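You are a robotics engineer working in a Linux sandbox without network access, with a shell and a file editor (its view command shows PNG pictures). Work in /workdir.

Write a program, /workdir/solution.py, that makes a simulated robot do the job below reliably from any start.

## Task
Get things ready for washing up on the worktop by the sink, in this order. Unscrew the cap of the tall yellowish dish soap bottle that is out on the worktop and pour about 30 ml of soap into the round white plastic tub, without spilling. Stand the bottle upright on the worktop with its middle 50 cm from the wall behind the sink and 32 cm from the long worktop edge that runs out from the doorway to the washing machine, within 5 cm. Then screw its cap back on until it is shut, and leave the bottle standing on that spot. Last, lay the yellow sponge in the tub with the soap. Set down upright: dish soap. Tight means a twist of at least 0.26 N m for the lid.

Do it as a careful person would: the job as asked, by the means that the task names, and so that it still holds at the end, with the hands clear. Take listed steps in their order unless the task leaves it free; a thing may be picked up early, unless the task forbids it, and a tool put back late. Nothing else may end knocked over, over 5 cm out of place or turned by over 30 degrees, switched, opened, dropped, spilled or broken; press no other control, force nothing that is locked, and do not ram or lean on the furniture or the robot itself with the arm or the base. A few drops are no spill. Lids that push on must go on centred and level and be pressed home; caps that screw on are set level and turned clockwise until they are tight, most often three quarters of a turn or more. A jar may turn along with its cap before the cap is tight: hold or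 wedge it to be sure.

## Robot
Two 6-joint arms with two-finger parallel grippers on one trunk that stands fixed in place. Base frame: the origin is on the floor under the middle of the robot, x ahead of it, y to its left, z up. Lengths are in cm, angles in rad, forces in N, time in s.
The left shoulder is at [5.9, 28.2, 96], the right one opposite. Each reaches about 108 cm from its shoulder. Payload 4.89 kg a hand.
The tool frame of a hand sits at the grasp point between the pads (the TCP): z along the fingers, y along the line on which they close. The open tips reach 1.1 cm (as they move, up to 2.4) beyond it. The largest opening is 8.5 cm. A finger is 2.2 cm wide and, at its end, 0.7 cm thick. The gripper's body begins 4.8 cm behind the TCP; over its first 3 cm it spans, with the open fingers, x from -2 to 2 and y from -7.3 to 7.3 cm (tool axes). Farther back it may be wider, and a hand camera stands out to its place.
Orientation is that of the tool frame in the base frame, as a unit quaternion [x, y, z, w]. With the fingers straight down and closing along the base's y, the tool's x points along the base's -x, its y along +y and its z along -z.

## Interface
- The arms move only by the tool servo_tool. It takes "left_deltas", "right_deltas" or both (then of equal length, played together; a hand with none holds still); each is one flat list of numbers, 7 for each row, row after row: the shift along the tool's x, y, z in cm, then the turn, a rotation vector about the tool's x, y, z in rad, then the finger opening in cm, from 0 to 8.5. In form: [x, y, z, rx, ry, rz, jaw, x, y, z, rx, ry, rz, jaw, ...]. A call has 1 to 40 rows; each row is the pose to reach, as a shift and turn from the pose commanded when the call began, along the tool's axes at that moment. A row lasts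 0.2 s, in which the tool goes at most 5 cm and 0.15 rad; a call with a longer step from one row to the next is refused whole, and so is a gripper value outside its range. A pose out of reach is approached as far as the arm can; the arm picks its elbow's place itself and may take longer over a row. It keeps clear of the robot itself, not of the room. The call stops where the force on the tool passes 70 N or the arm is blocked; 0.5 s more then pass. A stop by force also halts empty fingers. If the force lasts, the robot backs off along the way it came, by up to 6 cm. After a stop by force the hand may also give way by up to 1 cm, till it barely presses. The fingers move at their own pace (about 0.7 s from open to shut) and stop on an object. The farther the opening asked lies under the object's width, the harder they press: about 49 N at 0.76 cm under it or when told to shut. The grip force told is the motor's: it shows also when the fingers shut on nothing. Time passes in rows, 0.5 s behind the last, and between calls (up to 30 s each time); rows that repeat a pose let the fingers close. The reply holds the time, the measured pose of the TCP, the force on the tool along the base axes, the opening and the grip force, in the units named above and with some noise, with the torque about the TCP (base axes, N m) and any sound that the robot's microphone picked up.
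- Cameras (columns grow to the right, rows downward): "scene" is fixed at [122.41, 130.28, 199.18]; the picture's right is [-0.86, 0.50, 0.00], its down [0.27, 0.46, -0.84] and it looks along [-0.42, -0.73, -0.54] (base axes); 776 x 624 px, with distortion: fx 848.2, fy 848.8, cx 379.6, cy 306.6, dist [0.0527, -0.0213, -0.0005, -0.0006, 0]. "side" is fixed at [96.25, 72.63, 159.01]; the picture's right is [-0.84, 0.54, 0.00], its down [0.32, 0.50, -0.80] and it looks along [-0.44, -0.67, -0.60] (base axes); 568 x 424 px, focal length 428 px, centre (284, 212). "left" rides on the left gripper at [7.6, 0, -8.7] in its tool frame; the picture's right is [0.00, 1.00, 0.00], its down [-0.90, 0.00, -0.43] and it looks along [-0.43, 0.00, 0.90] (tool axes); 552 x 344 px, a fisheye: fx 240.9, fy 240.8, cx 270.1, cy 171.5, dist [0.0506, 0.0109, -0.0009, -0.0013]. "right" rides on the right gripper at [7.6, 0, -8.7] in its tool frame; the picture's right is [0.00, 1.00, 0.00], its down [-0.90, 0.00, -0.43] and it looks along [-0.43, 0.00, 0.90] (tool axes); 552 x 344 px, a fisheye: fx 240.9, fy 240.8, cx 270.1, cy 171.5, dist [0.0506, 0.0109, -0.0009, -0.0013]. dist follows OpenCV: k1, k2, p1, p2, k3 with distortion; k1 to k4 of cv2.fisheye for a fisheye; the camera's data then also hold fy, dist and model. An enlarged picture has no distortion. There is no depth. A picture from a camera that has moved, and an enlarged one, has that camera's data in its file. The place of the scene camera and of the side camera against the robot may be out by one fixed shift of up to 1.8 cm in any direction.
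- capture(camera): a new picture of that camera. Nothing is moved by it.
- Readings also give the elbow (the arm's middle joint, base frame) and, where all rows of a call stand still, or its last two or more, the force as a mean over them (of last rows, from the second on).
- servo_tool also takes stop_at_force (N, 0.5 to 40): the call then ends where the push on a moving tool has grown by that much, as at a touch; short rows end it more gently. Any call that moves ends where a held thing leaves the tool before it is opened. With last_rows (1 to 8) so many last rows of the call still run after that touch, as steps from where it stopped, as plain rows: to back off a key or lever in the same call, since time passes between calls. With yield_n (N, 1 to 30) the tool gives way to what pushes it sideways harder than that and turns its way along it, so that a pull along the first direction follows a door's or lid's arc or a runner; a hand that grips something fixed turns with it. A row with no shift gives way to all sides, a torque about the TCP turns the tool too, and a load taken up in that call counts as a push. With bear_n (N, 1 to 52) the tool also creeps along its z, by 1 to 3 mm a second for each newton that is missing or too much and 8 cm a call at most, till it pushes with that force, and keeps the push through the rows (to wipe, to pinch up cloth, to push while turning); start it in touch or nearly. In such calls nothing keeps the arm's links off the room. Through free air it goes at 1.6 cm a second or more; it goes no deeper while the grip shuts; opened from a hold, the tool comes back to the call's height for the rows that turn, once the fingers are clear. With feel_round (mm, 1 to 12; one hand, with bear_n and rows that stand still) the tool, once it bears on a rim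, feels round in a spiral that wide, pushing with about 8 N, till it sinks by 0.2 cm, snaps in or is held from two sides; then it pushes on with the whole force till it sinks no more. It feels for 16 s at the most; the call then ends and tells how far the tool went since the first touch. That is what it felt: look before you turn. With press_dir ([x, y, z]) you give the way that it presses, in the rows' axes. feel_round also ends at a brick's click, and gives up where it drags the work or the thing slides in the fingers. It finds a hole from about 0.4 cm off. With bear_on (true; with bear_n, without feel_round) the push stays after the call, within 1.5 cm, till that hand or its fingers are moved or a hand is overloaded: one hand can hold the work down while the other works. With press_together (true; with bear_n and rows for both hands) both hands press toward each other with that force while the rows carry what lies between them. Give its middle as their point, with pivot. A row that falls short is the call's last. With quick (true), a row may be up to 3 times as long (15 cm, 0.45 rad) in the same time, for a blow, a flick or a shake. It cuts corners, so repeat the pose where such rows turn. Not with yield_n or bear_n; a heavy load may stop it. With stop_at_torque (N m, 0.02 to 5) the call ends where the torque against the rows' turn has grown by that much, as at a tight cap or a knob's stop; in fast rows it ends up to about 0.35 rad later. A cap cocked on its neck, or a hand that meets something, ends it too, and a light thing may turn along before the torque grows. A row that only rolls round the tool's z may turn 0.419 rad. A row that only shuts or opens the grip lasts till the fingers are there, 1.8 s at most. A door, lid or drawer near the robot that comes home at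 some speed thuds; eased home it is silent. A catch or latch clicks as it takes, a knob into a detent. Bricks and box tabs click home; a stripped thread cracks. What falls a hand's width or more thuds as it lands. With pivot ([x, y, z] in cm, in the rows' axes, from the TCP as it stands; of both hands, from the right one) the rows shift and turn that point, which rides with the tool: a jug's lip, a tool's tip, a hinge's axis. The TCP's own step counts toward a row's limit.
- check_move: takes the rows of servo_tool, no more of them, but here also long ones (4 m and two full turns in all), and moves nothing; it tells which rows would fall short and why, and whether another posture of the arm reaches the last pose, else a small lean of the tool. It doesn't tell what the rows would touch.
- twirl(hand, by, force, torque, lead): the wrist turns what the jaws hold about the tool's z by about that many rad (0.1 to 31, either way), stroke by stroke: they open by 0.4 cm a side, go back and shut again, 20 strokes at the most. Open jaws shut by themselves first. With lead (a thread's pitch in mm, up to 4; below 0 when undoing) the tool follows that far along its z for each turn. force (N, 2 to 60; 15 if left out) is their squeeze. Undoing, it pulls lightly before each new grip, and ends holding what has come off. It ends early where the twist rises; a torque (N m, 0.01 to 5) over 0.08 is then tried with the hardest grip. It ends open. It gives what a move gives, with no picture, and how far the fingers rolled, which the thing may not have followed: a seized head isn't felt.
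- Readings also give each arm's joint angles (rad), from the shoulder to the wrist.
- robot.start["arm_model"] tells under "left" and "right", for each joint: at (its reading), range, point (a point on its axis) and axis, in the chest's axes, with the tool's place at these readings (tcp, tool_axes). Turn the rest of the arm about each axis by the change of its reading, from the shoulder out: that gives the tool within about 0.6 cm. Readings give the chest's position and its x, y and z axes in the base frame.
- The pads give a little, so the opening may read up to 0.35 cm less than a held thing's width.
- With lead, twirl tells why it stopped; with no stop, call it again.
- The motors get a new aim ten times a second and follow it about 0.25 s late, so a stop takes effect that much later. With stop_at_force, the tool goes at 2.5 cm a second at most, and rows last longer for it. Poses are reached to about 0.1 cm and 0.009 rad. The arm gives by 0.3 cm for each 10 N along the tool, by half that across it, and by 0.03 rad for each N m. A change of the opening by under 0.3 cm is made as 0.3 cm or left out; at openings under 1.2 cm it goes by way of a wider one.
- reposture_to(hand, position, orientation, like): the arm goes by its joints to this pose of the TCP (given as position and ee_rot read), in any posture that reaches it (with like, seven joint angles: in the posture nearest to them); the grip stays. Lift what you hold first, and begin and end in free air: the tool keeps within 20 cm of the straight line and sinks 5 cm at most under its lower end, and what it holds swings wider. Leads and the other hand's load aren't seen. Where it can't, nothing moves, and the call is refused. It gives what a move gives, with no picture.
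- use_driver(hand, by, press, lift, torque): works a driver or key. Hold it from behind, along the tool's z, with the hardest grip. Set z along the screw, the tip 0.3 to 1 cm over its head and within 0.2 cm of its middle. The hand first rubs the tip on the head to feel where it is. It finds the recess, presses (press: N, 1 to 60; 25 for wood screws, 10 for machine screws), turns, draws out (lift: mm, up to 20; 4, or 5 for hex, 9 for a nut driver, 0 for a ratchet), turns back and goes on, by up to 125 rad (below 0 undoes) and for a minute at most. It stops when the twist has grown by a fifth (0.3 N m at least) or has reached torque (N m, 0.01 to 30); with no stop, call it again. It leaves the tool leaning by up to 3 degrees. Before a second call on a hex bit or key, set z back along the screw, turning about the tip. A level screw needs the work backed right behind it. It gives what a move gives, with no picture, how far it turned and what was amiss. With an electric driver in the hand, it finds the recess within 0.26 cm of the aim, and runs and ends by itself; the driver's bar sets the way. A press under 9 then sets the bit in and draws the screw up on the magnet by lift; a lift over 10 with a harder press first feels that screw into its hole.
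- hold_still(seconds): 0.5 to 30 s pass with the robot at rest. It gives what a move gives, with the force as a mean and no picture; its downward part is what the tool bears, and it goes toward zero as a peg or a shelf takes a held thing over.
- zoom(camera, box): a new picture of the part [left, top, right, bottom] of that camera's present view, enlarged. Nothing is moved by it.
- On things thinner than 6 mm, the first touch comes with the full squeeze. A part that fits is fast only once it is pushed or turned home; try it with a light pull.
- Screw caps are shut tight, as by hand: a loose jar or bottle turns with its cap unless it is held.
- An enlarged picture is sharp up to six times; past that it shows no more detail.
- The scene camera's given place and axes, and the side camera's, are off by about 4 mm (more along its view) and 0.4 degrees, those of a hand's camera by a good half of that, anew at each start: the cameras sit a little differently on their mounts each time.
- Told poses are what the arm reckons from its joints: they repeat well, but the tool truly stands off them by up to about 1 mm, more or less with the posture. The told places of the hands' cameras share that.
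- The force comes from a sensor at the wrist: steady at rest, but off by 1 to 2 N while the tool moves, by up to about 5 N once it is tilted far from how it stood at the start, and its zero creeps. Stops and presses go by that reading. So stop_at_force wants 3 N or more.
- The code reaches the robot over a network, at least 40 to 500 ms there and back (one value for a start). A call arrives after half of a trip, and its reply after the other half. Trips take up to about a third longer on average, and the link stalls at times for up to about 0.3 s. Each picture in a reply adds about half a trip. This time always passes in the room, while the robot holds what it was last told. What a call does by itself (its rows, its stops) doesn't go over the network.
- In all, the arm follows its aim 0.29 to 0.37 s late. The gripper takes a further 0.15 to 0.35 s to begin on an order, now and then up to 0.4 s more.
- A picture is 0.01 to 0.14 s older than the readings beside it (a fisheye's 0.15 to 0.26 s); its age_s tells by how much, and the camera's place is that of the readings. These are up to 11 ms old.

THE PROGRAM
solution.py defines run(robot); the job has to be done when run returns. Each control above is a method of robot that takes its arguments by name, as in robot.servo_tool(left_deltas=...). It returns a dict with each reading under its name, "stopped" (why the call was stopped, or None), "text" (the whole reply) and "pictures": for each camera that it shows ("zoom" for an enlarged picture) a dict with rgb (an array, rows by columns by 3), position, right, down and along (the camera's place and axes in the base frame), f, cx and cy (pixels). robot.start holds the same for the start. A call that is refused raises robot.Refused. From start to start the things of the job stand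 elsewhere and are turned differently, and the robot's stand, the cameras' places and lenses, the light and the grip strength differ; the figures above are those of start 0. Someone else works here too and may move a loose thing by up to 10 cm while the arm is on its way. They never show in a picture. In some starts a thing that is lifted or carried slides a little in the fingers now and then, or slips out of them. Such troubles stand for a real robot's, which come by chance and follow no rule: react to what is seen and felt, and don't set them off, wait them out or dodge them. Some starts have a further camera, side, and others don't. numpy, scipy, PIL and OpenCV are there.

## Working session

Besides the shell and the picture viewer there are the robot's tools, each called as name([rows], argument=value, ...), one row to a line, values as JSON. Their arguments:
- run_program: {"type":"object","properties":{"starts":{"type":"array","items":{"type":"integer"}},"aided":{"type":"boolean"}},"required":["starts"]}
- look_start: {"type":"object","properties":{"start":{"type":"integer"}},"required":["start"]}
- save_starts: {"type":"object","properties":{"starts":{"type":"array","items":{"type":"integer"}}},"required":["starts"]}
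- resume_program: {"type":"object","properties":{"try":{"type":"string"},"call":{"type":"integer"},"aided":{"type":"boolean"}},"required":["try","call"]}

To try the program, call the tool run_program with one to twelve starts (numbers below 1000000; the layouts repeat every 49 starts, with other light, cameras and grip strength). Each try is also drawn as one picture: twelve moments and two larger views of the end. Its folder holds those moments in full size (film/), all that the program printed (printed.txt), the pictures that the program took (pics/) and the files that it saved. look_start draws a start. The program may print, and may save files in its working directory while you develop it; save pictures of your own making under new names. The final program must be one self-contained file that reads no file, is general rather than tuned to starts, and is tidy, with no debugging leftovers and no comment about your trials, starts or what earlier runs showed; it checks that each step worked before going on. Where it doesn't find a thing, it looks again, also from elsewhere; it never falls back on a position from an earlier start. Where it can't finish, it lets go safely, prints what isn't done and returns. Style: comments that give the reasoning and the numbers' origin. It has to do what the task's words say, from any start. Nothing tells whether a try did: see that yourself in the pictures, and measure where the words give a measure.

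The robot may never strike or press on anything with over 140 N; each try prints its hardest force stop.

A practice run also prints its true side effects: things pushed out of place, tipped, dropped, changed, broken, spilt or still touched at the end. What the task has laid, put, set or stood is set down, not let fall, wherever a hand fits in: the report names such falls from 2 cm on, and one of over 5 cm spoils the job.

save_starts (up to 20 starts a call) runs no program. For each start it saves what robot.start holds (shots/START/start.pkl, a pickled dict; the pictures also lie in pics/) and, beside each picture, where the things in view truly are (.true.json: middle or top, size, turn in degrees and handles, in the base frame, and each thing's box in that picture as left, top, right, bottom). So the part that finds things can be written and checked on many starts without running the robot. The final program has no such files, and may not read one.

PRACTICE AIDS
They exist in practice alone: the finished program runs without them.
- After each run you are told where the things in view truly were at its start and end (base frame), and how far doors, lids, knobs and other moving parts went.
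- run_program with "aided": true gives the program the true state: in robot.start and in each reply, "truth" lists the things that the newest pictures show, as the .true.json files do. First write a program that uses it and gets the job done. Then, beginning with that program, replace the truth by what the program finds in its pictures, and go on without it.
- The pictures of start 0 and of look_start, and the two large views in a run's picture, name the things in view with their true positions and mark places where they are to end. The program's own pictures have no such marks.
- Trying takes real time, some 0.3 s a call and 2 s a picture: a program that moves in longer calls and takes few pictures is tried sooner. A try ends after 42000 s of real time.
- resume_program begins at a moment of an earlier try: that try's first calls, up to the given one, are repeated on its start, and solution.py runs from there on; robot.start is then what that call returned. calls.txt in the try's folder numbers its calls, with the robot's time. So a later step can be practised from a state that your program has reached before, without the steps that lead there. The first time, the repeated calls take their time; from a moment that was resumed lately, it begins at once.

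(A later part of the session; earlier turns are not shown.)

```bash
cd /workdir && cat src/a_geometry.py src/b_room.py src/c_view.py
```

```text
import cv2
import numpy as np
from scipy.optimize import least_squares
from scipy.spatial.distance import cdist
from scipy.spatial.transform import Rotation

rad = np.radians
UP = np.array([0.0, 0.0, 1.0])


class Trouble(Exception):
    """A step that could not be done."""


# ---------------------------------------------------------------- poses
# A pose is a pair: the TCP's place and the matrix of the tool's axes.

def turn(axis, angle):
    return Rotation.from_rotvec(np.asarray(axis) * angle).as_matrix()


def heading(azimuth):
    return np.array([np.cos(azimuth), np.sin(azimuth), 0.0])


def bearing(start, end):
    return np.arctan2(end[1] - start[1], end[0] - start[0])


def wrap(angle, period=2 * np.pi):
    return (angle + period / 2) % period - period / 2


def at(place, z):
    return np.array([place[0], place[1], z])


def apart(a, b):
    return np.hypot(a[0] - b[0], a[1] - b[1])


def from_above(azimuth, lean):
    """Fingers down, leaning toward the azimuth, with the camera behind them."""
    return turn(UP, azimuth) @ turn([0, 1, 0], -lean) @ np.diag([-1.0, 1.0, -1.0])


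def from_side(azimuth, dip):
    """Fingers toward the azimuth, dipped under the level, with the camera on top."""
    return from_above(azimuth, np.pi / 2 - dip) @ np.diag([-1.0, -1.0, 1.0])


def shifted(pose, by):
    return pose[0] + by, pose[1]


def backed(pose, by):
    return shifted(pose, -by * pose[1][:, 2])


def turned(pose, centre, rotation):
    return centre + rotation @ (pose[0] - centre), rotation @ pose[1]


def line(a, b, step=3.0, swing=0.12):
    """Poses from a to b, at most step cm and swing rad apart, with gentle ends."""
    spin = Rotation.from_matrix(b[1] @ a[1].T).as_rotvec()
    count = int(1.4 * max(np.linalg.norm(b[0] - a[0]) / step, np.linalg.norm(spin) / swing)) + 1
    share = np.arange(1, count + 1) / count
    share -= 0.4 * np.sin(2 * np.pi * share) / (2 * np.pi)
    axes = Rotation.from_rotvec(np.outer(share, spin)).as_matrix() @ a[1]
    return list(zip(a[0] + np.outer(share, b[0] - a[0]), axes))


def through(poses, **pace):
    return [pose for a, b in zip(poses, poses[1:]) for pose in line(a, b, **pace)]


# ---------------------------------------------------------------- the arms
# Link lengths and joint ranges are those of robot.start["arm_model"].

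BASE = {"left": np.array([6.0, 42.0, 96.0]), "right": np.array([6.0, -42.0, 96.0])}
UPPER_ARM, FOREARM, WRIST, HAND, SIDESTEP = 42.5, 39.2, 10.0, 24.2, 13.4
CAMERA = np.array([7.6, 0.0, -8.7])     # a hand's camera and its axes, in the tool's frame
CAMERA_AXES = np.array([[0.0, 1.0, 0.0], [-0.9, 0.0, -0.43], [-0.43, 0.0, 0.9]])
# Kept inside the true ranges, and off the stretched elbow and the straight wrist.
JOINT_LOW = np.array([-2.8, -1.5, 0.3, -1.0, 0.35, -2.9])
JOINT_HIGH = np.array([2.8, 1.8, 2.7, 4.6, 2.75, 2.9])


def dot(a, b):
    return np.sum(a * b, axis=-1)


def posture(hand, poses, flipped):
    """Joint angles, which poses are in reach, and the arm's joints as points.

    The three middle axes are parallel, so this has a closed form. A flipped wrist stands
    above a level hand and not under it, where it would meet the worktop.
    """
    tcp, axes = (np.array(part) for part in zip(*poses))
    inward = 1 if hand == "right" else -1
    wrist = tcp - HAND * axes[:, :, 2]
    x, y, _ = (wrist - BASE[hand]).T
    swing = np.arctan2(y, x) - inward * np.arcsin(np.minimum(SIDESTEP / np.hypot(x, y), 1))
    ahead = np.c_[np.cos(swing), np.sin(swing), 0 * swing]
    across = np.cross(UP, ahead)
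    link = np.cross(axes[:, :, 2], across) * (-1 if flipped else 1)
    link /= np.linalg.norm(link, axis=1, keepdims=True) + 1e-9
    knuckle = wrist - WRIST * link
    out, up = dot(knuckle - BASE[hand], ahead), knuckle[:, 2] - BASE[hand][2]
    bend = np.arccos(np.clip((out**2 + up**2 - UPPER_ARM**2 - FOREARM**2)
                             / (2 * UPPER_ARM * FOREARM), -1, 1))
    lift = np.arctan2(out, up) - np.arctan2(FOREARM * np.sin(bend),
                                            UPPER_ARM + FOREARM * np.cos(bend))
    nod = wrap(lift + bend - np.arctan2(-link[:, 2], dot(link, ahead)) - 1.8) + 1.8
    cock = np.arccos(np.clip(inward * dot(axes[:, :, 2], across), -1, 1))
    roll = inward * np.arctan2(dot(link, axes[:, :, 1]), -dot(link, axes[:, :, 0]))
    joints = np.c_[inward * swing, lift, bend, nod, cock, roll]
    reached = np.all((joints > JOINT_LOW) & (joints < JOINT_HIGH), axis=1)
    joints[:, 4] *= -1 if flipped else 1
    elbow = BASE[hand] + UPPER_ARM * (ahead * np.sin(lift)[:, None] + np.outer(np.cos(lift), UP))
    step = inward * SIDESTEP * across
    chain = [BASE[hand] + step, elbow + step, elbow, knuckle - step, knuckle, wrist,
             tcp - 11.5 * axes[:, :, 2]]
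    return joints, reached, chain


def arm_balls(hand, poses, flipped, jaw, load=()):
    """The arm, its gripper and a load as balls (x, y, z, radius), and what is in reach.

    The load's balls are given in the tool's frame, like the gripper's, which follow the
    measures in the robot's description.
    """
    _, reached, chain = posture(hand, poses, flipped)
    balls = [np.c_[a + share * (b - a), np.full(len(a), radius)]
             for a, b, radius, count in zip(chain, chain[1:], (6, 6.5, 4.5, 5, 4.8, 4.3),
                                            (8, 3, 10, 4, 3, 4))
             for share in np.linspace(0, 1, count)]
    finger, knuckle = jaw / 2 + 1.3, jaw / 4 + 2.8
    tcp, axes = (np.array(part) for part in zip(*poses))
    for *place, radius in [(0, 0, -7, 3), (0, knuckle, -6.3, 2.4), (0, -knuckle, -6.3, 2.4),
                           (0, finger, -3, 1.7), (0, -finger, -3, 1.7),
                           (0, finger - 0.9, 0.7, 1.1), (0, 0.9 - finger, 0.7, 1.1),
                           (7.6, 0, -10, 2.5), *load]:
        balls.append(np.c_[tcp + axes @ place, np.full(len(tcp), radius)])
    return np.stack(balls, axis=1), reached
# ---------------------------------------------------------------- the room and its things
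# Sizes and heights were measured in pictures of the room.

WORKTOP = 90.0
# What stands there for good, as boxes in the worktop's own frame: from the long edge,
# from the wall behind the sink, and from the floor.
FIXTURES = np.array([
    [[-13, -15, 0], [300, 0.5, 300]],     # wall and door frame
    [[0, 0, 90], [300, 3, 96.5]],         # upstand
    [[3, 0, 148], [300, 32, 300]],        # wall cupboard
    [[26, 3, 90], [36.5, 15.5, 112]],     # paper roll
    [[35.5, 3, 90], [52, 21, 119]],       # roll on its holder, spray bottle
    [[52, 0, 80], [110, 62, 90.5]],       # sink
    [[36.5, 68, 90], [64, 84, 93.5]],     # juicer's foot
    [[45, 69.5, 90], [64, 82.5, 140]],    # juicer's sieve and lever
    [[29, 84.5, 90], [37, 92.5, 100]],    # glass
    [[33, 88, 90], [50, 107, 113.5]],     # coffee mill
])
GOAL = (32.0, 50.0)                       # from the task

CAP_Z, CAP_RADIUS, CAP_HEIGHT = 111.5, 1.6, 1.6    # its middle on the shut, standing bottle
RING_Z, LIP_Z = 110.2, 112.0                       # the red ring on the neck; the mouth
BODY = np.array([3.6, 2.15])                       # half axes of the oval body
SHOULDER_Z = 103.5                                 # from here the body narrows to the neck
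TUB_RIM_Z, TUB_RIM, TUB_FOOT = 97.0, 5.85, 5.0
SPONGE = np.array([9.5, 5.8, 3.8])
# Upright cylinders (radius, top) that hold each loose thing.
HULLS = {"bottle": [(3.7, 106.0), (2.3, 112.5)], "tub": [(6.1, TUB_RIM_Z)],
         "sponge": [(5.5, 95.0)]}


class Room:
    """Where the worktop lies, and where the loose things were last seen."""

    def __init__(self, corner, angle):
        self.corner, self.angle, self.axes = corner, angle, turn(UP, angle)
        self.things = {}

    def place(self, from_edge, from_wall, z=WORKTOP):
        return self.corner + self.axes @ [from_edge, from_wall, z]

    def local(self, points):
        return (points - self.corner) @ self.axes

    def in_work_area(self, points):
        """Whether the points lie over the stretch of worktop that the job is done on."""
        u, v, _ = np.moveaxis(self.local(points), -1, 0)
        return (u > -2) & (u < 58) & (v > 2) & (v < 110)

    def fixture_gaps(self, points):
        local = self.local(points)[:, None]
        outside = np.maximum(FIXTURES[:, 0] - local, local - FIXTURES[:, 1]).clip(0)
        return np.linalg.norm(outside, axis=2).min(axis=1)

    def clearance(self, balls, skip=()):
        """Least gap in cm between these balls and the room, bar the things to skip."""
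        balls = balls.reshape(-1, 4)
        centres, radii = balls[:, :3], balls[:, 3]
        gaps = [self.fixture_gaps(centres),
                np.hypot(centres[:, 0] + 1, centres[:, 1]) - 5]        # the robot's mast
        for name, place in self.things.items():
            for radius, top in HULLS[name] if name not in skip else ():
                sideways = np.linalg.norm(centres[:, :2] - place[:2], axis=1) - radius
                gaps.append(np.hypot(sideways.clip(0), (centres[:, 2] - top).clip(0)))
        # Hands work close over the worktop, so it counts only where it is all but touched.
        over = np.hypot(self.local(centres)[:, 0].clip(None, 0), (centres[:, 2] - WORKTOP).clip(0)) - 0.8
        gaps.append(np.where(over < radii, over, np.inf))
        return np.min(gaps - radii)
# ---------------------------------------------------------------- pictures

class View:
    """A picture with its camera: points to pixels, pixels to rays."""

    def __init__(self, picture):
        self.rgb = cv2.GaussianBlur(picture["rgb"].astype(np.float32), (0, 0), 0.7) + 1
        self.eye = np.array(picture["position"], float)
        self.axes = np.array([picture[k] for k in ("right", "down", "along")], float)
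        self.focal = np.array([picture["f"], picture.get("fy", picture["f"])])
        self.centre = np.array([picture["cx"], picture["cy"]])
        self.size = np.array(self.rgb.shape[1::-1])
        self.angles = np.linspace(0, 1.5, 1500)
        if picture.get("model") == "fisheye":
            self.radii = self.angles * np.polyval([*picture["dist"][::-1], 1], self.angles**2)
        else:
            self.radii = np.tan(self.angles)
            k1, k2 = picture.get("dist", (0, 0))[:2]
            inner = np.minimum(self.radii, 0.7)**2      # no picture reaches farther out
            self.radii *= 1 + k1 * inner + k2 * inner**2

    def pixels(self, points):
        local = (np.asarray(points) - self.eye) @ self.axes.T
        off = np.linalg.norm(local[..., :2], axis=-1, keepdims=True) + 1e-9
        radius = np.interp(np.arctan2(off, local[..., 2:]), self.angles, self.radii)
        return self.centre + self.focal * local[..., :2] * radius / off

    def on_level(self, pixels, z):
        """Where the rays through these pixels meet the level z."""
        flat = (np.asarray(pixels, float) - self.centre) / self.focal
        radius = np.linalg.norm(flat, axis=-1, keepdims=True) + 1e-9
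        angle = np.interp(radius, self.radii, self.angles)
        rays = np.concatenate([flat / radius * np.sin(angle), np.cos(angle)], axis=-1) @ self.axes
        return self.eye + rays * (z - self.eye[2]) / np.minimum(rays[..., 2:], -1e-3)

    def sample(self, image, pixels):
        """The image's values at these pixels; not-a-number outside the picture."""
        grid = np.asarray(pixels, np.float32).reshape(-1, pixels.shape[-2], 2)
        values = cv2.remap(image.astype(np.float32), grid, None, cv2.INTER_LINEAR,
                           borderValue=(np.nan,) * 4)
        return values.reshape(pixels.shape[:-1] + image.shape[2:])
```

```bash
cd /workdir && cat src/d_find.py
```

```text
def find_corner(view):
    """Where the long edge meets the wall, and the edge's turn; None if not seen.

    In a map from above, the wood is framed by two dark lines: the edge's strip, 0.8 cm wide
    and the longest such line, and the upstand on the wall, 1.9 cm thick.
    """
    cell = 0.25
    u, v = np.meshgrid(np.arange(20, 85, cell), np.arange(-85, 50, cell))

    def steps(angle):
        grid = np.stack([u, v, np.full_like(u, WORKTOP)], axis=-1) @ turn(UP, angle).T
        rgb = np.nan_to_num(view.sample(view.rgb, view.pixels(grid)), nan=1)
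        light, wood = np.log(rgb[..., 0]), rgb[..., 0] > 1.15 * rgb[..., 2]
        return grid, *(np.tanh(np.roll(light, -2, axis) - np.roll(light, 2, axis))
                       * np.roll(wood, -2, axis) * (np.roll(light, 2, axis) > 2)
                       for axis in (1, 0))

    angle = max(rad(np.arange(-15, 15.1, 0.5)), key=lambda a: steps(a)[1].mean(axis=0).max())
    grid, along_edge, along_wall = steps(angle)
    column = along_edge.mean(axis=0).argmax()
    upstand = np.median(along_wall[:, column + 2:column + 22], axis=1)
    row = upstand.argmax()
    if min(upstand[row], np.median(along_edge[row:row + 160, column])) < 0.25:
        return None
    return at(grid[row, column] - turn(UP, angle) @ [0.8, 1.9, 0], 0), angle


def rings(middle, levels, count=72):
    """Points on level circles, each (height over the middle, radius), round the middle."""
    around = np.linspace(0, 2 * np.pi, count, endpoint=False)
    circle = np.c_[np.cos(around), np.sin(around), 0 * around]
    return np.vstack([middle + height * UP + radius * circle for height, radius in levels])


def patches(mask, least=25, most=8):
    """The pixels of the mask's largest patches."""
    count, labels, stats, _ = cv2.connectedComponentsWithStats(mask.astype(np.uint8))
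    areas = stats[:, cv2.CC_STAT_AREA]
    order = sorted(range(1, count), key=lambda k: -areas[k])[:most]
    return [np.argwhere(labels == k)[:, ::-1] for k in order if areas[k] >= least]


def red_patches(view):
    """Cap and ring, also under glare; oranges, pink cloth and wood differ in green and blue."""
    red, green, blue = np.moveaxis(view.rgb, -1, 0)
    return patches((red - green - 1.7 * np.abs(green - blue) > 0.28 * red) & (red > 30))


def yellow_patches(view):
    """The sponge, which holds far less blue than wood or soap and more green than an orange."""
    red, green, blue = np.moveaxis(view.rgb, -1, 0)
    return patches((blue < 0.45 * green) & (green > 0.68 * red) & (red > 0.9 * green) & (red > 40))


def fit_outline(sights, shape, guess):
    """The numbers for which shape's points fill the patches seen, and the misfit in cm.

    Each sight is a view and a patch of it. Outlines are compared by how far they reach in 36
    directions; a few of them may be off where something stands in front.
    """
    ways = rings(np.zeros(3), [(0, 1)], 36)[:, :2].T
    reaches = [(patch @ ways).max(axis=0) for _, patch in sights]

    def misfit(numbers):
        points = shape(numbers)
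        return np.concatenate([((view.pixels(points) @ ways).max(axis=0) - reach)
                               * np.linalg.norm(points.mean(axis=0) - view.eye) / view.focal[0]
                               for (view, _), reach in zip(sights, reaches)])

    rough = least_squares(misfit, guess, loss="soft_l1", f_scale=0.2)
    fine = least_squares(misfit, rough.x, loss="cauchy", f_scale=0.08)
    return fine.x, np.percentile(np.abs(fine.fun), 70)


def best_fit(view, room, candidates, z, shape, guesses, tolerance):
    """The numbers of the best fit among the patches over the worktop, or None."""
    fits = []
    for patch in candidates:
        middle = view.on_level(patch.mean(axis=0), z)
        if room.in_work_area(middle):
            fits += [fit_outline([(view, patch)], shape, [*middle[:2], *more]) for more in guesses]
    numbers, misfit = min(fits, key=lambda fit: fit[1], default=(None, np.inf))
    return numbers if misfit < tolerance else None


def shut_cap(place):
    half = CAP_HEIGHT / 2
    return rings(at(place, CAP_Z), [(half, CAP_RADIUS), (-half, CAP_RADIUS), (RING_Z - CAP_Z, 1.6)])


def find_bottle(view, room):
    """The middle of the cap on the standing bottle, or None."""
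    place = best_fit(view, room, red_patches(view), CAP_Z, shut_cap, [()], 0.35)
    return None if place is None else at(place, CAP_Z)


def find_bottle_turn(view, place):
    """The azimuth of the bottle's long axis: that whose outline runs along changes of colour."""
    colour = np.log(view.rgb)
    colour = np.dstack([4 * (colour[..., 0] - colour[..., 1]), colour[..., 2]])
    oval = rings(np.zeros(3), [(0, 1)]) * [*BODY, 0]
    scale = view.focal[0] / np.linalg.norm(at(place, 97) - view.eye)
    nudges = rings(np.zeros(3), [(0, 0), (0, 0.08), (0, 0.16)], 8)[7:, None, :2] * scale

    def score(azimuth):
        ring = oval @ turn(UP, azimuth).T
        corners = view.pixels(np.vstack([ring + at(place, z) for z in (WORKTOP, SHOULDER_Z)]))
        hull = cv2.convexHull(corners.astype(np.float32))[:, 0]
        hull = np.vstack([hull, hull[0]])
        run = np.r_[0, np.cumsum(np.linalg.norm(np.diff(hull, axis=0), axis=1))]
        edge = np.stack([np.interp(np.linspace(0, run[-1], 200), run, c) for c in hull.T], axis=1)
        normal = np.gradient(edge, axis=0)[:, ::-1] * [1, -1]
        normal *= 0.1 * scale / np.linalg.norm(normal, axis=1, keepdims=True)
        step = view.sample(colour, edge + normal + nudges) - view.sample(colour, edge - normal + nudges)
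        return np.tanh(np.linalg.norm(np.nan_to_num(step), axis=-1) / 0.5).mean(axis=1).max()

    return max(rad(np.arange(0, 180, 2)), key=score)


def tub_scores(view, places, band):
    """How well a tub at each place is borne out: white just inside its outline, and bluer
    there than just outside. Parts outside the picture do not count."""
    out = rings(np.zeros(3), [(0, 1)], 48)
    rim = places[:, None] * [1, 1, 0] + TUB_RIM * out + TUB_RIM_Z * UP
    slope = (TUB_RIM - TUB_FOOT) / (TUB_RIM_Z - WORKTOP)
    facing = dot(out - slope * UP, view.eye - rim)[..., None] > 0
    edge = rim + facing * (slope * out + UP) * (WORKTOP - TUB_RIM_Z)
    inner, outer = (view.sample(view.rgb, view.pixels(edge + side * band * out)) for side in (-1, 1))
    white = np.clip((inner.min(axis=-1) / inner.max(axis=-1) - 0.55) / 0.2, 0, 1)
    step = np.tanh(3 * np.log(inner[..., 2] / outer[..., 2]))
    seen = np.isfinite(step) & (outer.max(axis=-1) > 12)
    return np.where(seen, white * step, 0).sum(axis=1) / np.maximum(seen.sum(axis=1), 20)


def find_tub(view, room):
    """The middle of the tub's rim, or None."""
    places = np.array([room.place(u, v, TUB_RIM_Z) for u in range(0, 56) for v in range(8, 100)])
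    places = places[room.fixture_gaps(places) > 3]
    for band, cell in ((0.9, 0.3), (0.5, 0.1), (0.25, 0.1)):
        scores = tub_scores(view, places, band)
        best = places[scores.argmax()]
        if band > 0.5 and scores.max() < 0.5:
            return None
        places = best + cell * np.array([[x, y, 0] for x in range(-4, 5) for y in range(-4, 5)])
    return best


def sponge_points(middle, axes):
    """The sponge as a block whose upright edges are rounded by 0.7 cm."""
    corners = np.array([[x, y, z] for x in (-1, 1) for y in (-1, 1) for z in (-1, 1)])
    points = [rings(corner * (SPONGE / 2 - [0.7, 0.7, 0]), [(0, 0.7)], 12) for corner in corners]
    return middle + np.vstack(points) @ axes.T


def lying_sponge(numbers):
    return sponge_points(numbers[:3], turn(UP, numbers[3]))


def find_sponge(view, room):
    """The sponge's middle and the azimuth of its length, as four numbers; or None."""
    guesses = [(93.0, rad(azimuth)) for azimuth in (0, 60, 120)]
    found = best_fit(view, room, yellow_patches(view), 93.0, lying_sponge, guesses, 0.45)
    return found if found is not None and 89 < found[2] < 99 else None
```

```bash
cd /workdir && cat src/e_hands.py src/g_pour.py
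```

```text
# ---------------------------------------------------------------- moving the hands

OPEN = 8.5
ROOMY = 4.0     # cm of clearance beyond which more is no better
# Places to wait at, by hand and by whether its wrist is flipped: drawn back from the
# worktop, the door frame and each other.
REST = {("left", False): (np.array([30.0, 38.0, 128.0]), from_above(0, 0)),
        ("right", False): (np.array([30.0, -12.0, 125.0]), from_above(0, 0)),
        ("right", True): (np.array([38.0, -12.0, 112.0]), from_side(rad(35), rad(10)))}
# The right wrist is flipped where it is nearly straight, so that the hand sweeps little.
BEFORE_FLIP = (np.array([24.0, 9.0, 126.0]), turn(heading(0.5), rad(55)) @ from_above(0.5, 0))
AFTER_FLIP = (np.array([28.0, 12.0, 126.0]), from_side(rad(92), 0))


class Hand:
    """One arm: its readings, its moves and what it would pass on its way."""

    def __init__(self, job, name):
        self.job, self.name = job, name
        self.aim, self.jaw, self.load = self.pose, OPEN, ()

    def reading(self, what):
        return np.array(self.job.now[f"{self.name}_{what}"])

    @property
    def pose(self):
        return self.reading("position"), Rotation.from_quat(self.reading("ee_rot")).as_matrix()

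    @property
    def flipped(self):
        return bool(self.reading("joint angles")[5] < 0)

    def play(self, poses, **limits):
        """Goes through the poses; returns why it was stopped, or None.

        Rows count from the commanded pose, which under load is not the measured one, so
        that is kept as self.aim.
        """
        for first in range(0, len(poses), 40):
            (place, axes), part = self.aim, poses[first:first + 40]
            rows = [[*(p - place) @ axes, *Rotation.from_matrix(axes.T @ a).as_rotvec(), self.jaw]
                    for p, a in part]
            stopped = self.job.call("servo_tool", **limits,
                                    **{f"{self.name}_deltas": np.ravel(rows).tolist()})
            if stopped:
                for hand in (self.job.left, self.job.right):
                    hand.aim = hand.pose
                return stopped
            self.aim = part[-1]
        return None

    def move(self, pose, step=2.5, swing=0.1, **limits):
        return self.play(line(self.aim, pose, step, swing), **limits)

    def shift(self, by, step=2.5, **limits):
        return self.move(shifted(self.aim, by), step, **limits)

    def grip(self, jaw):
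        """Sets the opening; returns the one reached."""
        self.jaw = jaw
        self.play([self.aim] * 2)
        return float(self.reading("gripper_width"))

    def balls(self, poses, jaw=None, load=None, flipped=None):
        return arm_balls(self.name, poses, self.flipped if flipped is None else flipped,
                         self.jaw if jaw is None else jaw, self.load if load is None else load)

    def clearance(self, poses, skip=(), other=None, **state):
        """Least gap to the room and the other arm, up to ROOMY; far below 0 out of reach.

        The other arm is taken as it stands, unless its balls are given.
        """
        balls, reached = self.balls(poses, **state)
        if not reached.all():
            return -100.0
        if other is None:
            partner = self.job.right if self is self.job.left else self.job.left
            other = partner.balls([partner.pose])[0]
        balls, other = balls.reshape(-1, 4), np.reshape(other, (-1, 4))
        between = cdist(balls[:, :3], other[:, :3]) - balls[:, 3:] - other[:, 3]
        return min(self.job.room.clearance(balls, skip), between.min(initial=ROOMY))

    def travel(self, goal, skip=(), step=3.0):
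        """Goes through free air: straight, else over or round what is in the way."""
        start = self.aim = self.pose
        rest = REST[self.name, self.flipped]

        def raised(pose, z):
            return at(pose[0], max(z, pose[0][2])), pose[1]

        routes = [[start, goal]]
        for z in (104, 112, 118, 126, 134):
            routes += [[start, raised(start, z), raised(goal, z), goal],
                       [start, raised(start, z), (raised(goal, z)[0], start[1]), goal],
                       [start, (raised(start, z)[0], goal[1]), raised(goal, z), goal]]
        if not self.load:
            routes += [[start, raised(start, z), rest, raised(goal, z), goal] for z in (0, 120)]
        gaps = np.array([self.clearance(through(route), skip) for route in routes])
        if gaps.max() < min(0.0, self.clearance([start], skip) - 0.1):
            raise Trouble(f"the {self.name} hand has no clear way")
        route = routes[np.argmax(gaps > min(gaps.max(), 3.0) - 0.2)]
        stopped = self.play(through(route, step=step))
        if stopped or np.linalg.norm(self.pose[0] - goal[0]) > 1.0:
            raise Trouble(f"the {self.name} hand did not get there: {stopped}")
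        self.aim = self.pose

    def rest(self):
        self.travel(REST[self.name, self.flipped])

    def change_wrist(self, flipped):
        """Flips the right wrist or turns it back."""
        start, goal = (BEFORE_FLIP, AFTER_FLIP) if flipped else (AFTER_FLIP, BEFORE_FLIP)
        self.travel(start)
        joints = posture(self.name, [goal], flipped)[0][0]
        self.job.call("reposture_to", hand=self.name, position=goal[0].tolist(),
                      orientation=Rotation.from_matrix(goal[1]).as_quat().tolist(),
                      like=np.insert(joints, 2, 0).tolist())
        self.aim = self.pose
        if self.flipped != flipped:
            raise Trouble("the wrist did not change its posture")

    def look(self, points=None):
        """The hand camera's picture, or an enlargement that holds these points."""
        if points is None:
            return View(self.job.robot.capture(camera=self.name)["pictures"][self.name])
        place, axes = self.pose
        wide = View({**self.job.lenses[self.name], "position": place + axes @ CAMERA,
                     **dict(zip(("right", "down", "along"), CAMERA_AXES @ axes.T))})
        pixels = wide.pixels(points)
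        low, high = pixels.min(axis=0), pixels.max(axis=0)
        half = np.clip((high - low).max() / 2 + 10, 25, wide.size[1] / 2)
        middle = np.clip((low + high) / 2, half, wide.size - half)
        box = np.r_[middle - half, middle + half].astype(int).tolist()
        return View(self.job.robot.zoom(camera=self.name, box=box)["pictures"]["zoom"])


def watching(point, azimuth, lean, distance):
    """The pose from which a hand's camera sees the point well clear of the fingers."""
    axes = from_above(azimuth, lean)
    return point - axes @ (CAMERA + distance * np.array([-0.17, 0.0, 0.985])), axes
    # ------------------------------------------------------------ pouring

    def park_cap(self):
        """Takes the cap out of the way and holds it low over the worktop."""
        left, room = self.left, self.room
        left.load = [(0, 0, 1.65, 2.0)]
        left.shift(4 * UP)
        self.spot("tub", left)
        places = [room.place(u, v, 95) for u in (8, 16) for v in (98, 106, 114)]
        poses = [cap_grip(place, bearing(BASE["left"], place)) for place in places]
        left.travel(best_of([(left.clearance([pose]), 5 / apart(pose[0], room.things["bottle"]), pose)
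                             for pose in poses], "put the cap aside"))

    def holding(self, mouth, axes):
        """The right hand's pose that puts the bottle's mouth there and its axes so."""
        mouth_in_hand, axes_in_hand = self.held
        tool = axes @ axes_in_hand.T
        return mouth - tool @ mouth_in_hand, tool

    def tipped(self, azimuth, tilt):
        """The pose with the bottle beside the tub, tipped toward it about the fingers.

        Upright, the bottle's foot is higher than the rim. From 60 degrees on its mouth is low
        over the tub and a little short of the middle, which leaves room for the stream's arc.
        """
        axes = turn(heading(azimuth), tilt) @ turn(UP, azimuth)
        share = np.clip(tilt / rad(60), 0, 1)
        z = 111 - 7.5 * share**2 * (3 - 2 * share)
        grip = at(self.room.things["tub"], z) + 10.7 * heading(azimuth + np.pi / 2)
        return self.holding(grip + (LIP_Z - GRIP_Z) * axes[:, 2], axes)

    def plan_pour(self):
        """The azimuth of the right hand for pouring."""
        toward = bearing(BASE["right"], self.room.things["tub"])
        options = []
        for off in rad(np.arange(-60, 61, 5)):
            poses = [self.tipped(toward + off, tilt) for tilt in rad(np.arange(0, 111, 22))]
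            options.append((self.right.clearance(poses, ["tub"]), abs(off), toward + off))
        return best_of(options, "pour")
```

```bash
cd /workdir && cat src/f_job.py dev/h_log.py dev/h_pour.py dev/make.py dev/lib.py
```

```text
# ---------------------------------------------------------------- the job

TRIES = 6
CAP_LEAN = rad(20)      # leaning, the hand reaches far enough to turn the cap at the goal
STROKE = rad(35)        # the cap is turned from this far on one side to as far on the other
RISE = 0.06             # cm that the thread of 3 mm pitch lifts the cap in such a stroke
CAP_JAW = 2.0           # over 0.76 cm under the width gives the full squeeze
BODY_JAW = 3.3
GRIP_Z = 102.3          # under the shoulder, where the hand's camera sees ring and soap
DIP = rad(8)            # lifts the wrist of the hand on the bottle over the tub's rim


def cap_grip(cap, azimuth):
    """The ends of the pads, 1.65 cm beyond the TCP, lie on the cap and stay off the ring."""
    return backed((cap, from_above(azimuth, CAP_LEAN)), 1.65)


def body_grip(place, azimuth):
    return at(place, GRIP_Z), from_side(azimuth, DIP)


def bottle_balls(pose, foot):
    """The standing bottle as a load of the hand at this pose."""
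    return [(*(foot + height * UP - pose[0]) @ pose[1], radius)
            for height, radius in ((4.5, 3.6), (9, 3.6), (13, 3.6), (17, 2.6), (20.5, 1.8))]


def best_of(options, what):
    """The choice in the best of the (clearance, cost, choice) options."""
    options = [option for option in options if option[0] > 0]
    if not options:
        raise Trouble(f"there is no room to {what}")
    return max(options, key=lambda option: option[0] - option[1])[2]


class Job:
    """The steps of the job, and what is known of the things."""

    def __init__(self, robot):
        self.robot, self.now, self.room = robot, robot.start, None
        self.lenses = robot.start["pictures"]
        self.left, self.right = Hand(self, "left"), Hand(self, "right")
        self.bottle_turn = self.sponge_turn = 0.0

    def call(self, control, **arguments):
        self.now = getattr(self.robot, control)(**arguments)
        return self.now["stopped"]

    def wait(self, seconds):
        self.call("hold_still", seconds=seconds)

    # ------------------------------------------------------------ looking

    def survey(self):
        """Finds the worktop, readies the arms and finds the bottle and the tub."""
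        def views():
            for camera in ("right", "left", "side", "scene"):
                if camera in self.lenses:
                    yield View(self.lenses[camera])
            for by in ([-5, 0, 0], [0, 8, 0]):
                self.right.shift(np.array(by))
                yield self.right.look()

        corner = next(filter(None, map(find_corner, views())), None)
        if corner is None:
            raise Trouble("the worktop's corner is not in sight")
        self.room = Room(*corner)
        self.left.rest()
        self.right.change_wrist(flipped=True)
        self.right.rest()
        self.search("bottle", "tub", "sponge")

    def note(self, name, view):
        """Looks for the thing in this view and keeps its place; tells whether it was there."""
        found = {"bottle": find_bottle, "tub": find_tub, "sponge": find_sponge}[name](view, self.room)
        if found is not None:
            self.room.things[name] = found[:3]
            if name == "sponge":
                self.sponge_turn = found[3]
        return found is not None

    def confirm(self, name, hand):
        """Takes a close look where the thing was last seen; tells whether it is about there."""
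        place = self.room.things[name]
        radius, top = HULLS[name][0][0] + 1, HULLS[name][-1][1]
        view = hand.look(rings(at(place, 0), [(WORKTOP, radius), (top, radius if top < 100 else 2.5)]))
        if not self.note(name, view):
            return False
        if name == "bottle":
            self.bottle_turn = find_bottle_turn(view, self.room.things[name])
        return True

    def spot(self, name, hand):
        """Finds the thing from where the hand is, in the whole picture if it was moved."""
        if name in self.room.things and self.confirm(name, hand):
            return True
        return self.note(name, hand.look()) and self.confirm(name, hand)

    def search(self, *names):
        """Looks for the things from one place after another with the left hand's camera."""
        room = self.room
        for u, v, azimuth, lean, distance in ((22, 58, 0, 22, 56), (24, 35, -45, 30, 45),
                                              (18, 82, 0, 25, 50), (30, 48, -20, 25, 45),
                                              (14, 18, -85, 35, 40)):
            pose = watching(room.place(u, v), room.angle + rad(azimuth), rad(lean), distance)
            if self.left.clearance([pose]) > 1:
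                self.left.travel(pose)
                view = self.left.look()
                names = [name for name in names
                         if not (self.note(name, view) and self.confirm(name, self.left))]
                if not names:
                    return
        raise Trouble(f"the {names[0]} is not in sight")

    # ------------------------------------------------------------ opening the bottle

    def station_clearance(self, place, azimuth):
        """The least gap while the right hand holds the bottle there and the left turns the cap."""
        hold, middle = body_grip(place, azimuth), bearing(BASE["left"], place)
        state = dict(skip=["bottle"], jaw=OPEN, load=())
        gap = self.right.clearance([backed(hold, by) for by in (0, 6, 12)], other=[], **state)
        strokes = [backed(cap_grip(at(place, CAP_Z), middle + off), by)
                   for off, by in ((-STROKE, 0), (0, 0), (STROKE, 0), (0, 6))]
        return min(gap, self.left.clearance(strokes, other=self.right.balls([hold], BODY_JAW, ())[0],
                                            skip=["bottle"], jaw=5, load=()))

    def plan_carry(self):
        """How the left hand should move and turn the bottle so that the right can hold it by
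        its narrow sides: the azimuths of the hand before and after, and the new place."""
        room, cap = self.room, self.room.things["bottle"]
        places = [cap] + [room.place(u, v, CAP_Z) for u in (9, 15, 21) for v in range(62, 84, 5)]
        options = []
        for place in places:
            if apart(place, room.place(*GOAL)) < 10:     # the goal is for after the pouring
                continue
            way = np.linspace(at(cap, 96), at(place, 96), 12)[3:]
            passing = room.clearance(np.c_[way, np.full(len(way), BODY[0])], ["bottle"]) + 1
            for off in rad(np.arange(-40, 21, 10)):
                azimuth = bearing(BASE["right"], place) + off
                by = wrap(azimuth - self.bottle_turn, np.pi)
                before = (bearing(BASE["left"], cap) + bearing(BASE["left"], place) - by) / 2
                grips = [cap_grip(cap, before), cap_grip(place, before + by)]
                gap = min(passing, self.station_clearance(place, azimuth),
                          self.left.clearance(line(*grips, 6, 0.4) + grips, ["bottle"]))
                cost = 0.02 * apart(place, cap) + 0.2 * abs(by) + 0.5 * abs(off + rad(10))
                options.append((gap, cost, (before, before + by, place)))
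        return best_of(options, "open the bottle")

    def hover(self, azimuth=None):
        """Brings the open left hand 6 cm over the cap, following the bottle if it is moved."""
        for _ in range(TRIES):
            cap = self.room.things["bottle"]
            self.left.jaw = 6.5
            toward = bearing(BASE["left"], cap) if azimuth is None else azimuth
            self.left.travel(backed(cap_grip(cap, toward), 6))
            if not self.spot("bottle", self.left):
                self.search("bottle")
            elif apart(self.room.things["bottle"], cap) < 1.5:
                return
        raise Trouble("the bottle does not stay in its place")

    def take_cap(self, azimuth):
        """From hovering, grips the cap; tells whether that worked."""
        left, cap = self.left, self.room.things["bottle"]
        left.move(cap_grip(cap, azimuth), step=1.5)
        if self.confirm("bottle", left) and apart(self.room.things["bottle"], cap) < 0.8:
            left.move(cap_grip(self.room.things["bottle"], azimuth))
            if 2.8 < left.grip(CAP_JAW) < 3.5:
                return True
            left.grip(6.5)
        left.move(backed(left.aim, 6))
        return False

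    def carry_by_cap(self, azimuth, place):
        """Takes the bottle to the place, just clear of the worktop, and lets go."""
        left, lift = self.left, 1.5 * UP
        lost = left.shift(lift, step=0.8) or left.move(cap_grip(place + lift, azimuth), 1.6, 0.08)
        if not lost:
            left.shift(-1.4 * lift, step=0.3, stop_at_force=3)
        self.room.things["bottle"] = at(backed(left.pose, -1.65)[0], CAP_Z)
        left.grip(6.5)
        left.move(backed(left.aim, 6))

    def hold_bottle(self):
        """Has the right hand hold the standing bottle, which the left first puts right for it."""
        left, right, things = self.left, self.right, self.room.things
        for _ in range(TRIES):
            self.hover()
            self.spot("tub", left)
            cap, toward = things["bottle"], bearing(BASE["right"], things["bottle"])
            azimuth = toward + wrap(self.bottle_turn - toward, np.pi)
            if (self.station_clearance(cap, azimuth) < 2 or abs(azimuth - toward) > rad(50)
                    or apart(cap, self.room.place(*GOAL)) < 9):
                before, after, place = self.plan_carry()
                self.hover(before)
                if apart(things["bottle"], cap) < 1.5 and self.take_cap(before):
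                    self.carry_by_cap(after, place)
                continue
            hold = body_grip(cap, azimuth)
            right.travel(backed(hold, 12))
            for pose in (backed(hold, 12), hold):
                right.move(pose, step=2)
                if not self.confirm("bottle", left) or apart(things["bottle"], cap) > 1:
                    break
            else:
                if 4.0 < right.grip(BODY_JAW) < 4.6:
                    return
                right.grip(OPEN)
            right.move(backed(hold, 12))
            right.rest()
        raise Trouble("the bottle could not be gripped")

    def regrip_cap(self, cap, azimuth):
        """Lets go of the cap and takes it anew; returns its middle, corrected by feel.

        Fingers that close off the cap's middle are pushed toward it: the two arms give by
        0.03 cm a newton together.
        """
        left = self.left
        left.grip(4.6)
        left.move(cap_grip(cap, azimuth), swing=0.14)
        free = left.reading("force")
        if not 2.8 < left.grip(CAP_JAW) < 3.5:
            raise Trouble("the cap is not between the fingers")
        across = left.aim[1][:, 1]
        return cap + np.clip(0.03 * (left.reading("force") - free) @ across, -0.2, 0.2) * across

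    def unscrew(self):
        left = self.left
        middle = bearing(BASE["left"], self.room.things["bottle"])
        for _ in range(TRIES):
            self.hover(middle - STROKE)
            if self.take_cap(middle - STROKE):
                break
        else:
            raise Trouble("the cap could not be gripped")
        cap = self.room.things["bottle"]
        for stroke in range(14):
            if stroke:
                cap = self.regrip_cap(cap, middle - STROKE)
            cap = cap + RISE * UP
            left.move(cap_grip(cap, middle + STROKE), swing=0.1)
            # A cap that is off rises freely; 5 N is twice the bottle's weight.
            if stroke >= 2:
                if not left.shift(0.8 * UP, step=0.25, stop_at_force=5):
                    self.cap_seat = cap[2]
                    left.move(cap_grip(cap + 2 * UP, middle + STROKE), step=0.8)
                    left.move(cap_grip(cap + 2 * UP, middle))
                    return
                left.move(cap_grip(cap, middle + STROKE))
        raise Trouble("the cap does not come off")


# ======== dev only ========
import pickle, time
np.set_printoptions(precision=2,suppress=True,linewidth=200)
TR={}
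class Proxy:
    def __init__(s,robot):
        s.r=robot;s.start=robot.start;s.Refused=robot.Refused;s.n=0;s.t=0;s.views=[];s.loud=False;s.see(robot.start,'start')
    def see(s,r,name):
        s.t=r.get('time',s.t)
        for t in r.get('truth',[]):
            o=TR.get(t['name']);TR[t['name']]=t
            if o and t['name'] in('food tub','sponge','dish soap') and 'centre' in t and np.linalg.norm(np.array(t['centre'])-o['centre'])>1: print(f'   ~{t["name"]} now',t['centre'],t.get('yaw'),t.get('tilt'))
        if r.get('pictures') and name!='start':
            s.views.append((s.n,name,{k:TR[k] for k in('food tub','sponge','dish soap','lid') if k in TR}))
        if name in('capture','zoom','start'): return
        ex=[l for l in r['text'].split('\n') if l and not l.startswith(('left_','right_','chest','time','left joints','right joints'))]
        if s.loud or ex or r.get('stopped'):
            print(f'   #{s.n} {s.t:.1f}',*[f"|{h[0]} {r[h+'_position']} F{r[h+'_force']} T{r[h+'_torque']} w{r[h+'_gripper_width']}" for h in('left','right')],[e[:110] for e in ex])
    def __getattr__(s,name):
        def f(**k):
            r=getattr(s.r,name)(**k);s.n+=1;s.see(r,name);return r
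        return f
NAMES={'bottle':'dish soap','tub':'food tub','sponge':'sponge'}
_note=Job.note
def note(s,name,view):
    ok=_note(s,name,view);t=TR.get(NAMES[name])
    print(f'   #{s.robot.n} note',name,(s.room.things[name]-t['centre'] if t else s.room.things[name]) if ok else 'NOT FOUND');return ok
Job.note=note
_turn=find_bottle_turn
def find_bottle_turn(v,p):
    a=_turn(v,p)
    if 'dish soap' in TR: print('      turn err',np.degrees(wrap(a-rad(TR['dish soap']['yaw']),np.pi)).round())
    return a
def wrapm(cls,name):
    f=getattr(cls,name)
    def g(s,*a,**k):
        r=f(s,*a,**k);print(f'#{s.robot.n} {s.robot.t:.0f}s {name} ->',r);return r
    setattr(cls,name,g)
for n in vars(Job).copy():
    if n in 'survey search plan_carry hover take_cap carry_by_cap hold_bottle regrip_cap unscrew pour stand screw_on lay_sponge'.split(): wrapm(Job,n)
def lid():
    l=TR.get('lid',{});b=TR.get('dish soap',{});print('   lid',l.get('centre'),l.get('yaw'),l.get('tilt'),'bottle',b.get('centre'),b.get('yaw'),b.get('tilt'))
def finish(p): pickle.dump(p.views,open('views.pkl','wb'))
def run(robot):
    P=Proxy(robot);j=Job(P);L,R=j.left,j.right
    try:
        j.survey();j.hold_bottle();lid();P.loud=True;j.unscrew();P.loud=False
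        B=j.room.things['bottle']
        L.look(rings(at(B,112),[(-2.2,2),(2.8,2)]));lid()
        p,A=R.pose;az=bearing([0,0],A[:,2]);foot=at(p,WORKTOP)
        def level():
            p,A=R.pose;m=p+A@j.held[0];ax=A@j.held[1]
            R.look(rings(m-1.8*UP,[(0,1.9)]));lid()
            R.look(rings(m,[(-10,1.2),(-16,1.2)])+3*ax[:,0])
        j.held=((at(p,LIP_Z)-p)@A,A.T@turn(UP,az))
        j.park_cap();level()
        R.load=bottle_balls(R.pose,foot);del j.room.things['bottle']
        R.shift(2*UP,step=0.8);R.shift(7*UP)
        az=j.plan_pour();print('pour az',np.degrees(az))
        R.travel(j.tipped(az,0),step=2);j.wait(1.5);level()
        for top,hold in((98,2),(104,2),(104,6),(110,2)):
            R.play([j.tipped(az,t) for t in rad(np.r_[3,np.arange(9,61,8),60])])
            j.note('tub',R.look())
            up=np.r_[63,np.linspace(68,top,int((top-68)/8)+2)]
            R.play([j.tipped(az,t) for t in rad(np.r_[up,[top]*hold,up[::-1][1:],60])])
            R.look()
            R.play([j.tipped(az,t) for t in rad(np.r_[57,np.arange(49,0,-8),0])]);print('DIP',top,hold,P.t)
            j.wait(1);level()
        j.wait(6);level()
    finally: finish(P)
"""python3 dev/make.py [hookfile]: joins src parts to solution.py; with a hook file, a dev build"""
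import glob, sys
s='\n\n'.join(open(f).read().rstrip('\n')+'\n' for f in sorted(glob.glob('/workdir/src/?_*.py')))
for h in sys.argv[1:]: s+='\n\n'+open(h).read()
open('/workdir/solution.py','w').write(s)
"""loads the parts of the program into one namespace"""
import glob, sys
sys.path.insert(0,'/workdir/dev')
for f in sorted(glob.glob('/workdir/src/?_*.py')): exec(compile(open(f).read(),f,'exec'))
np.set_printoptions(precision=2,suppress=True,linewidth=170)
```

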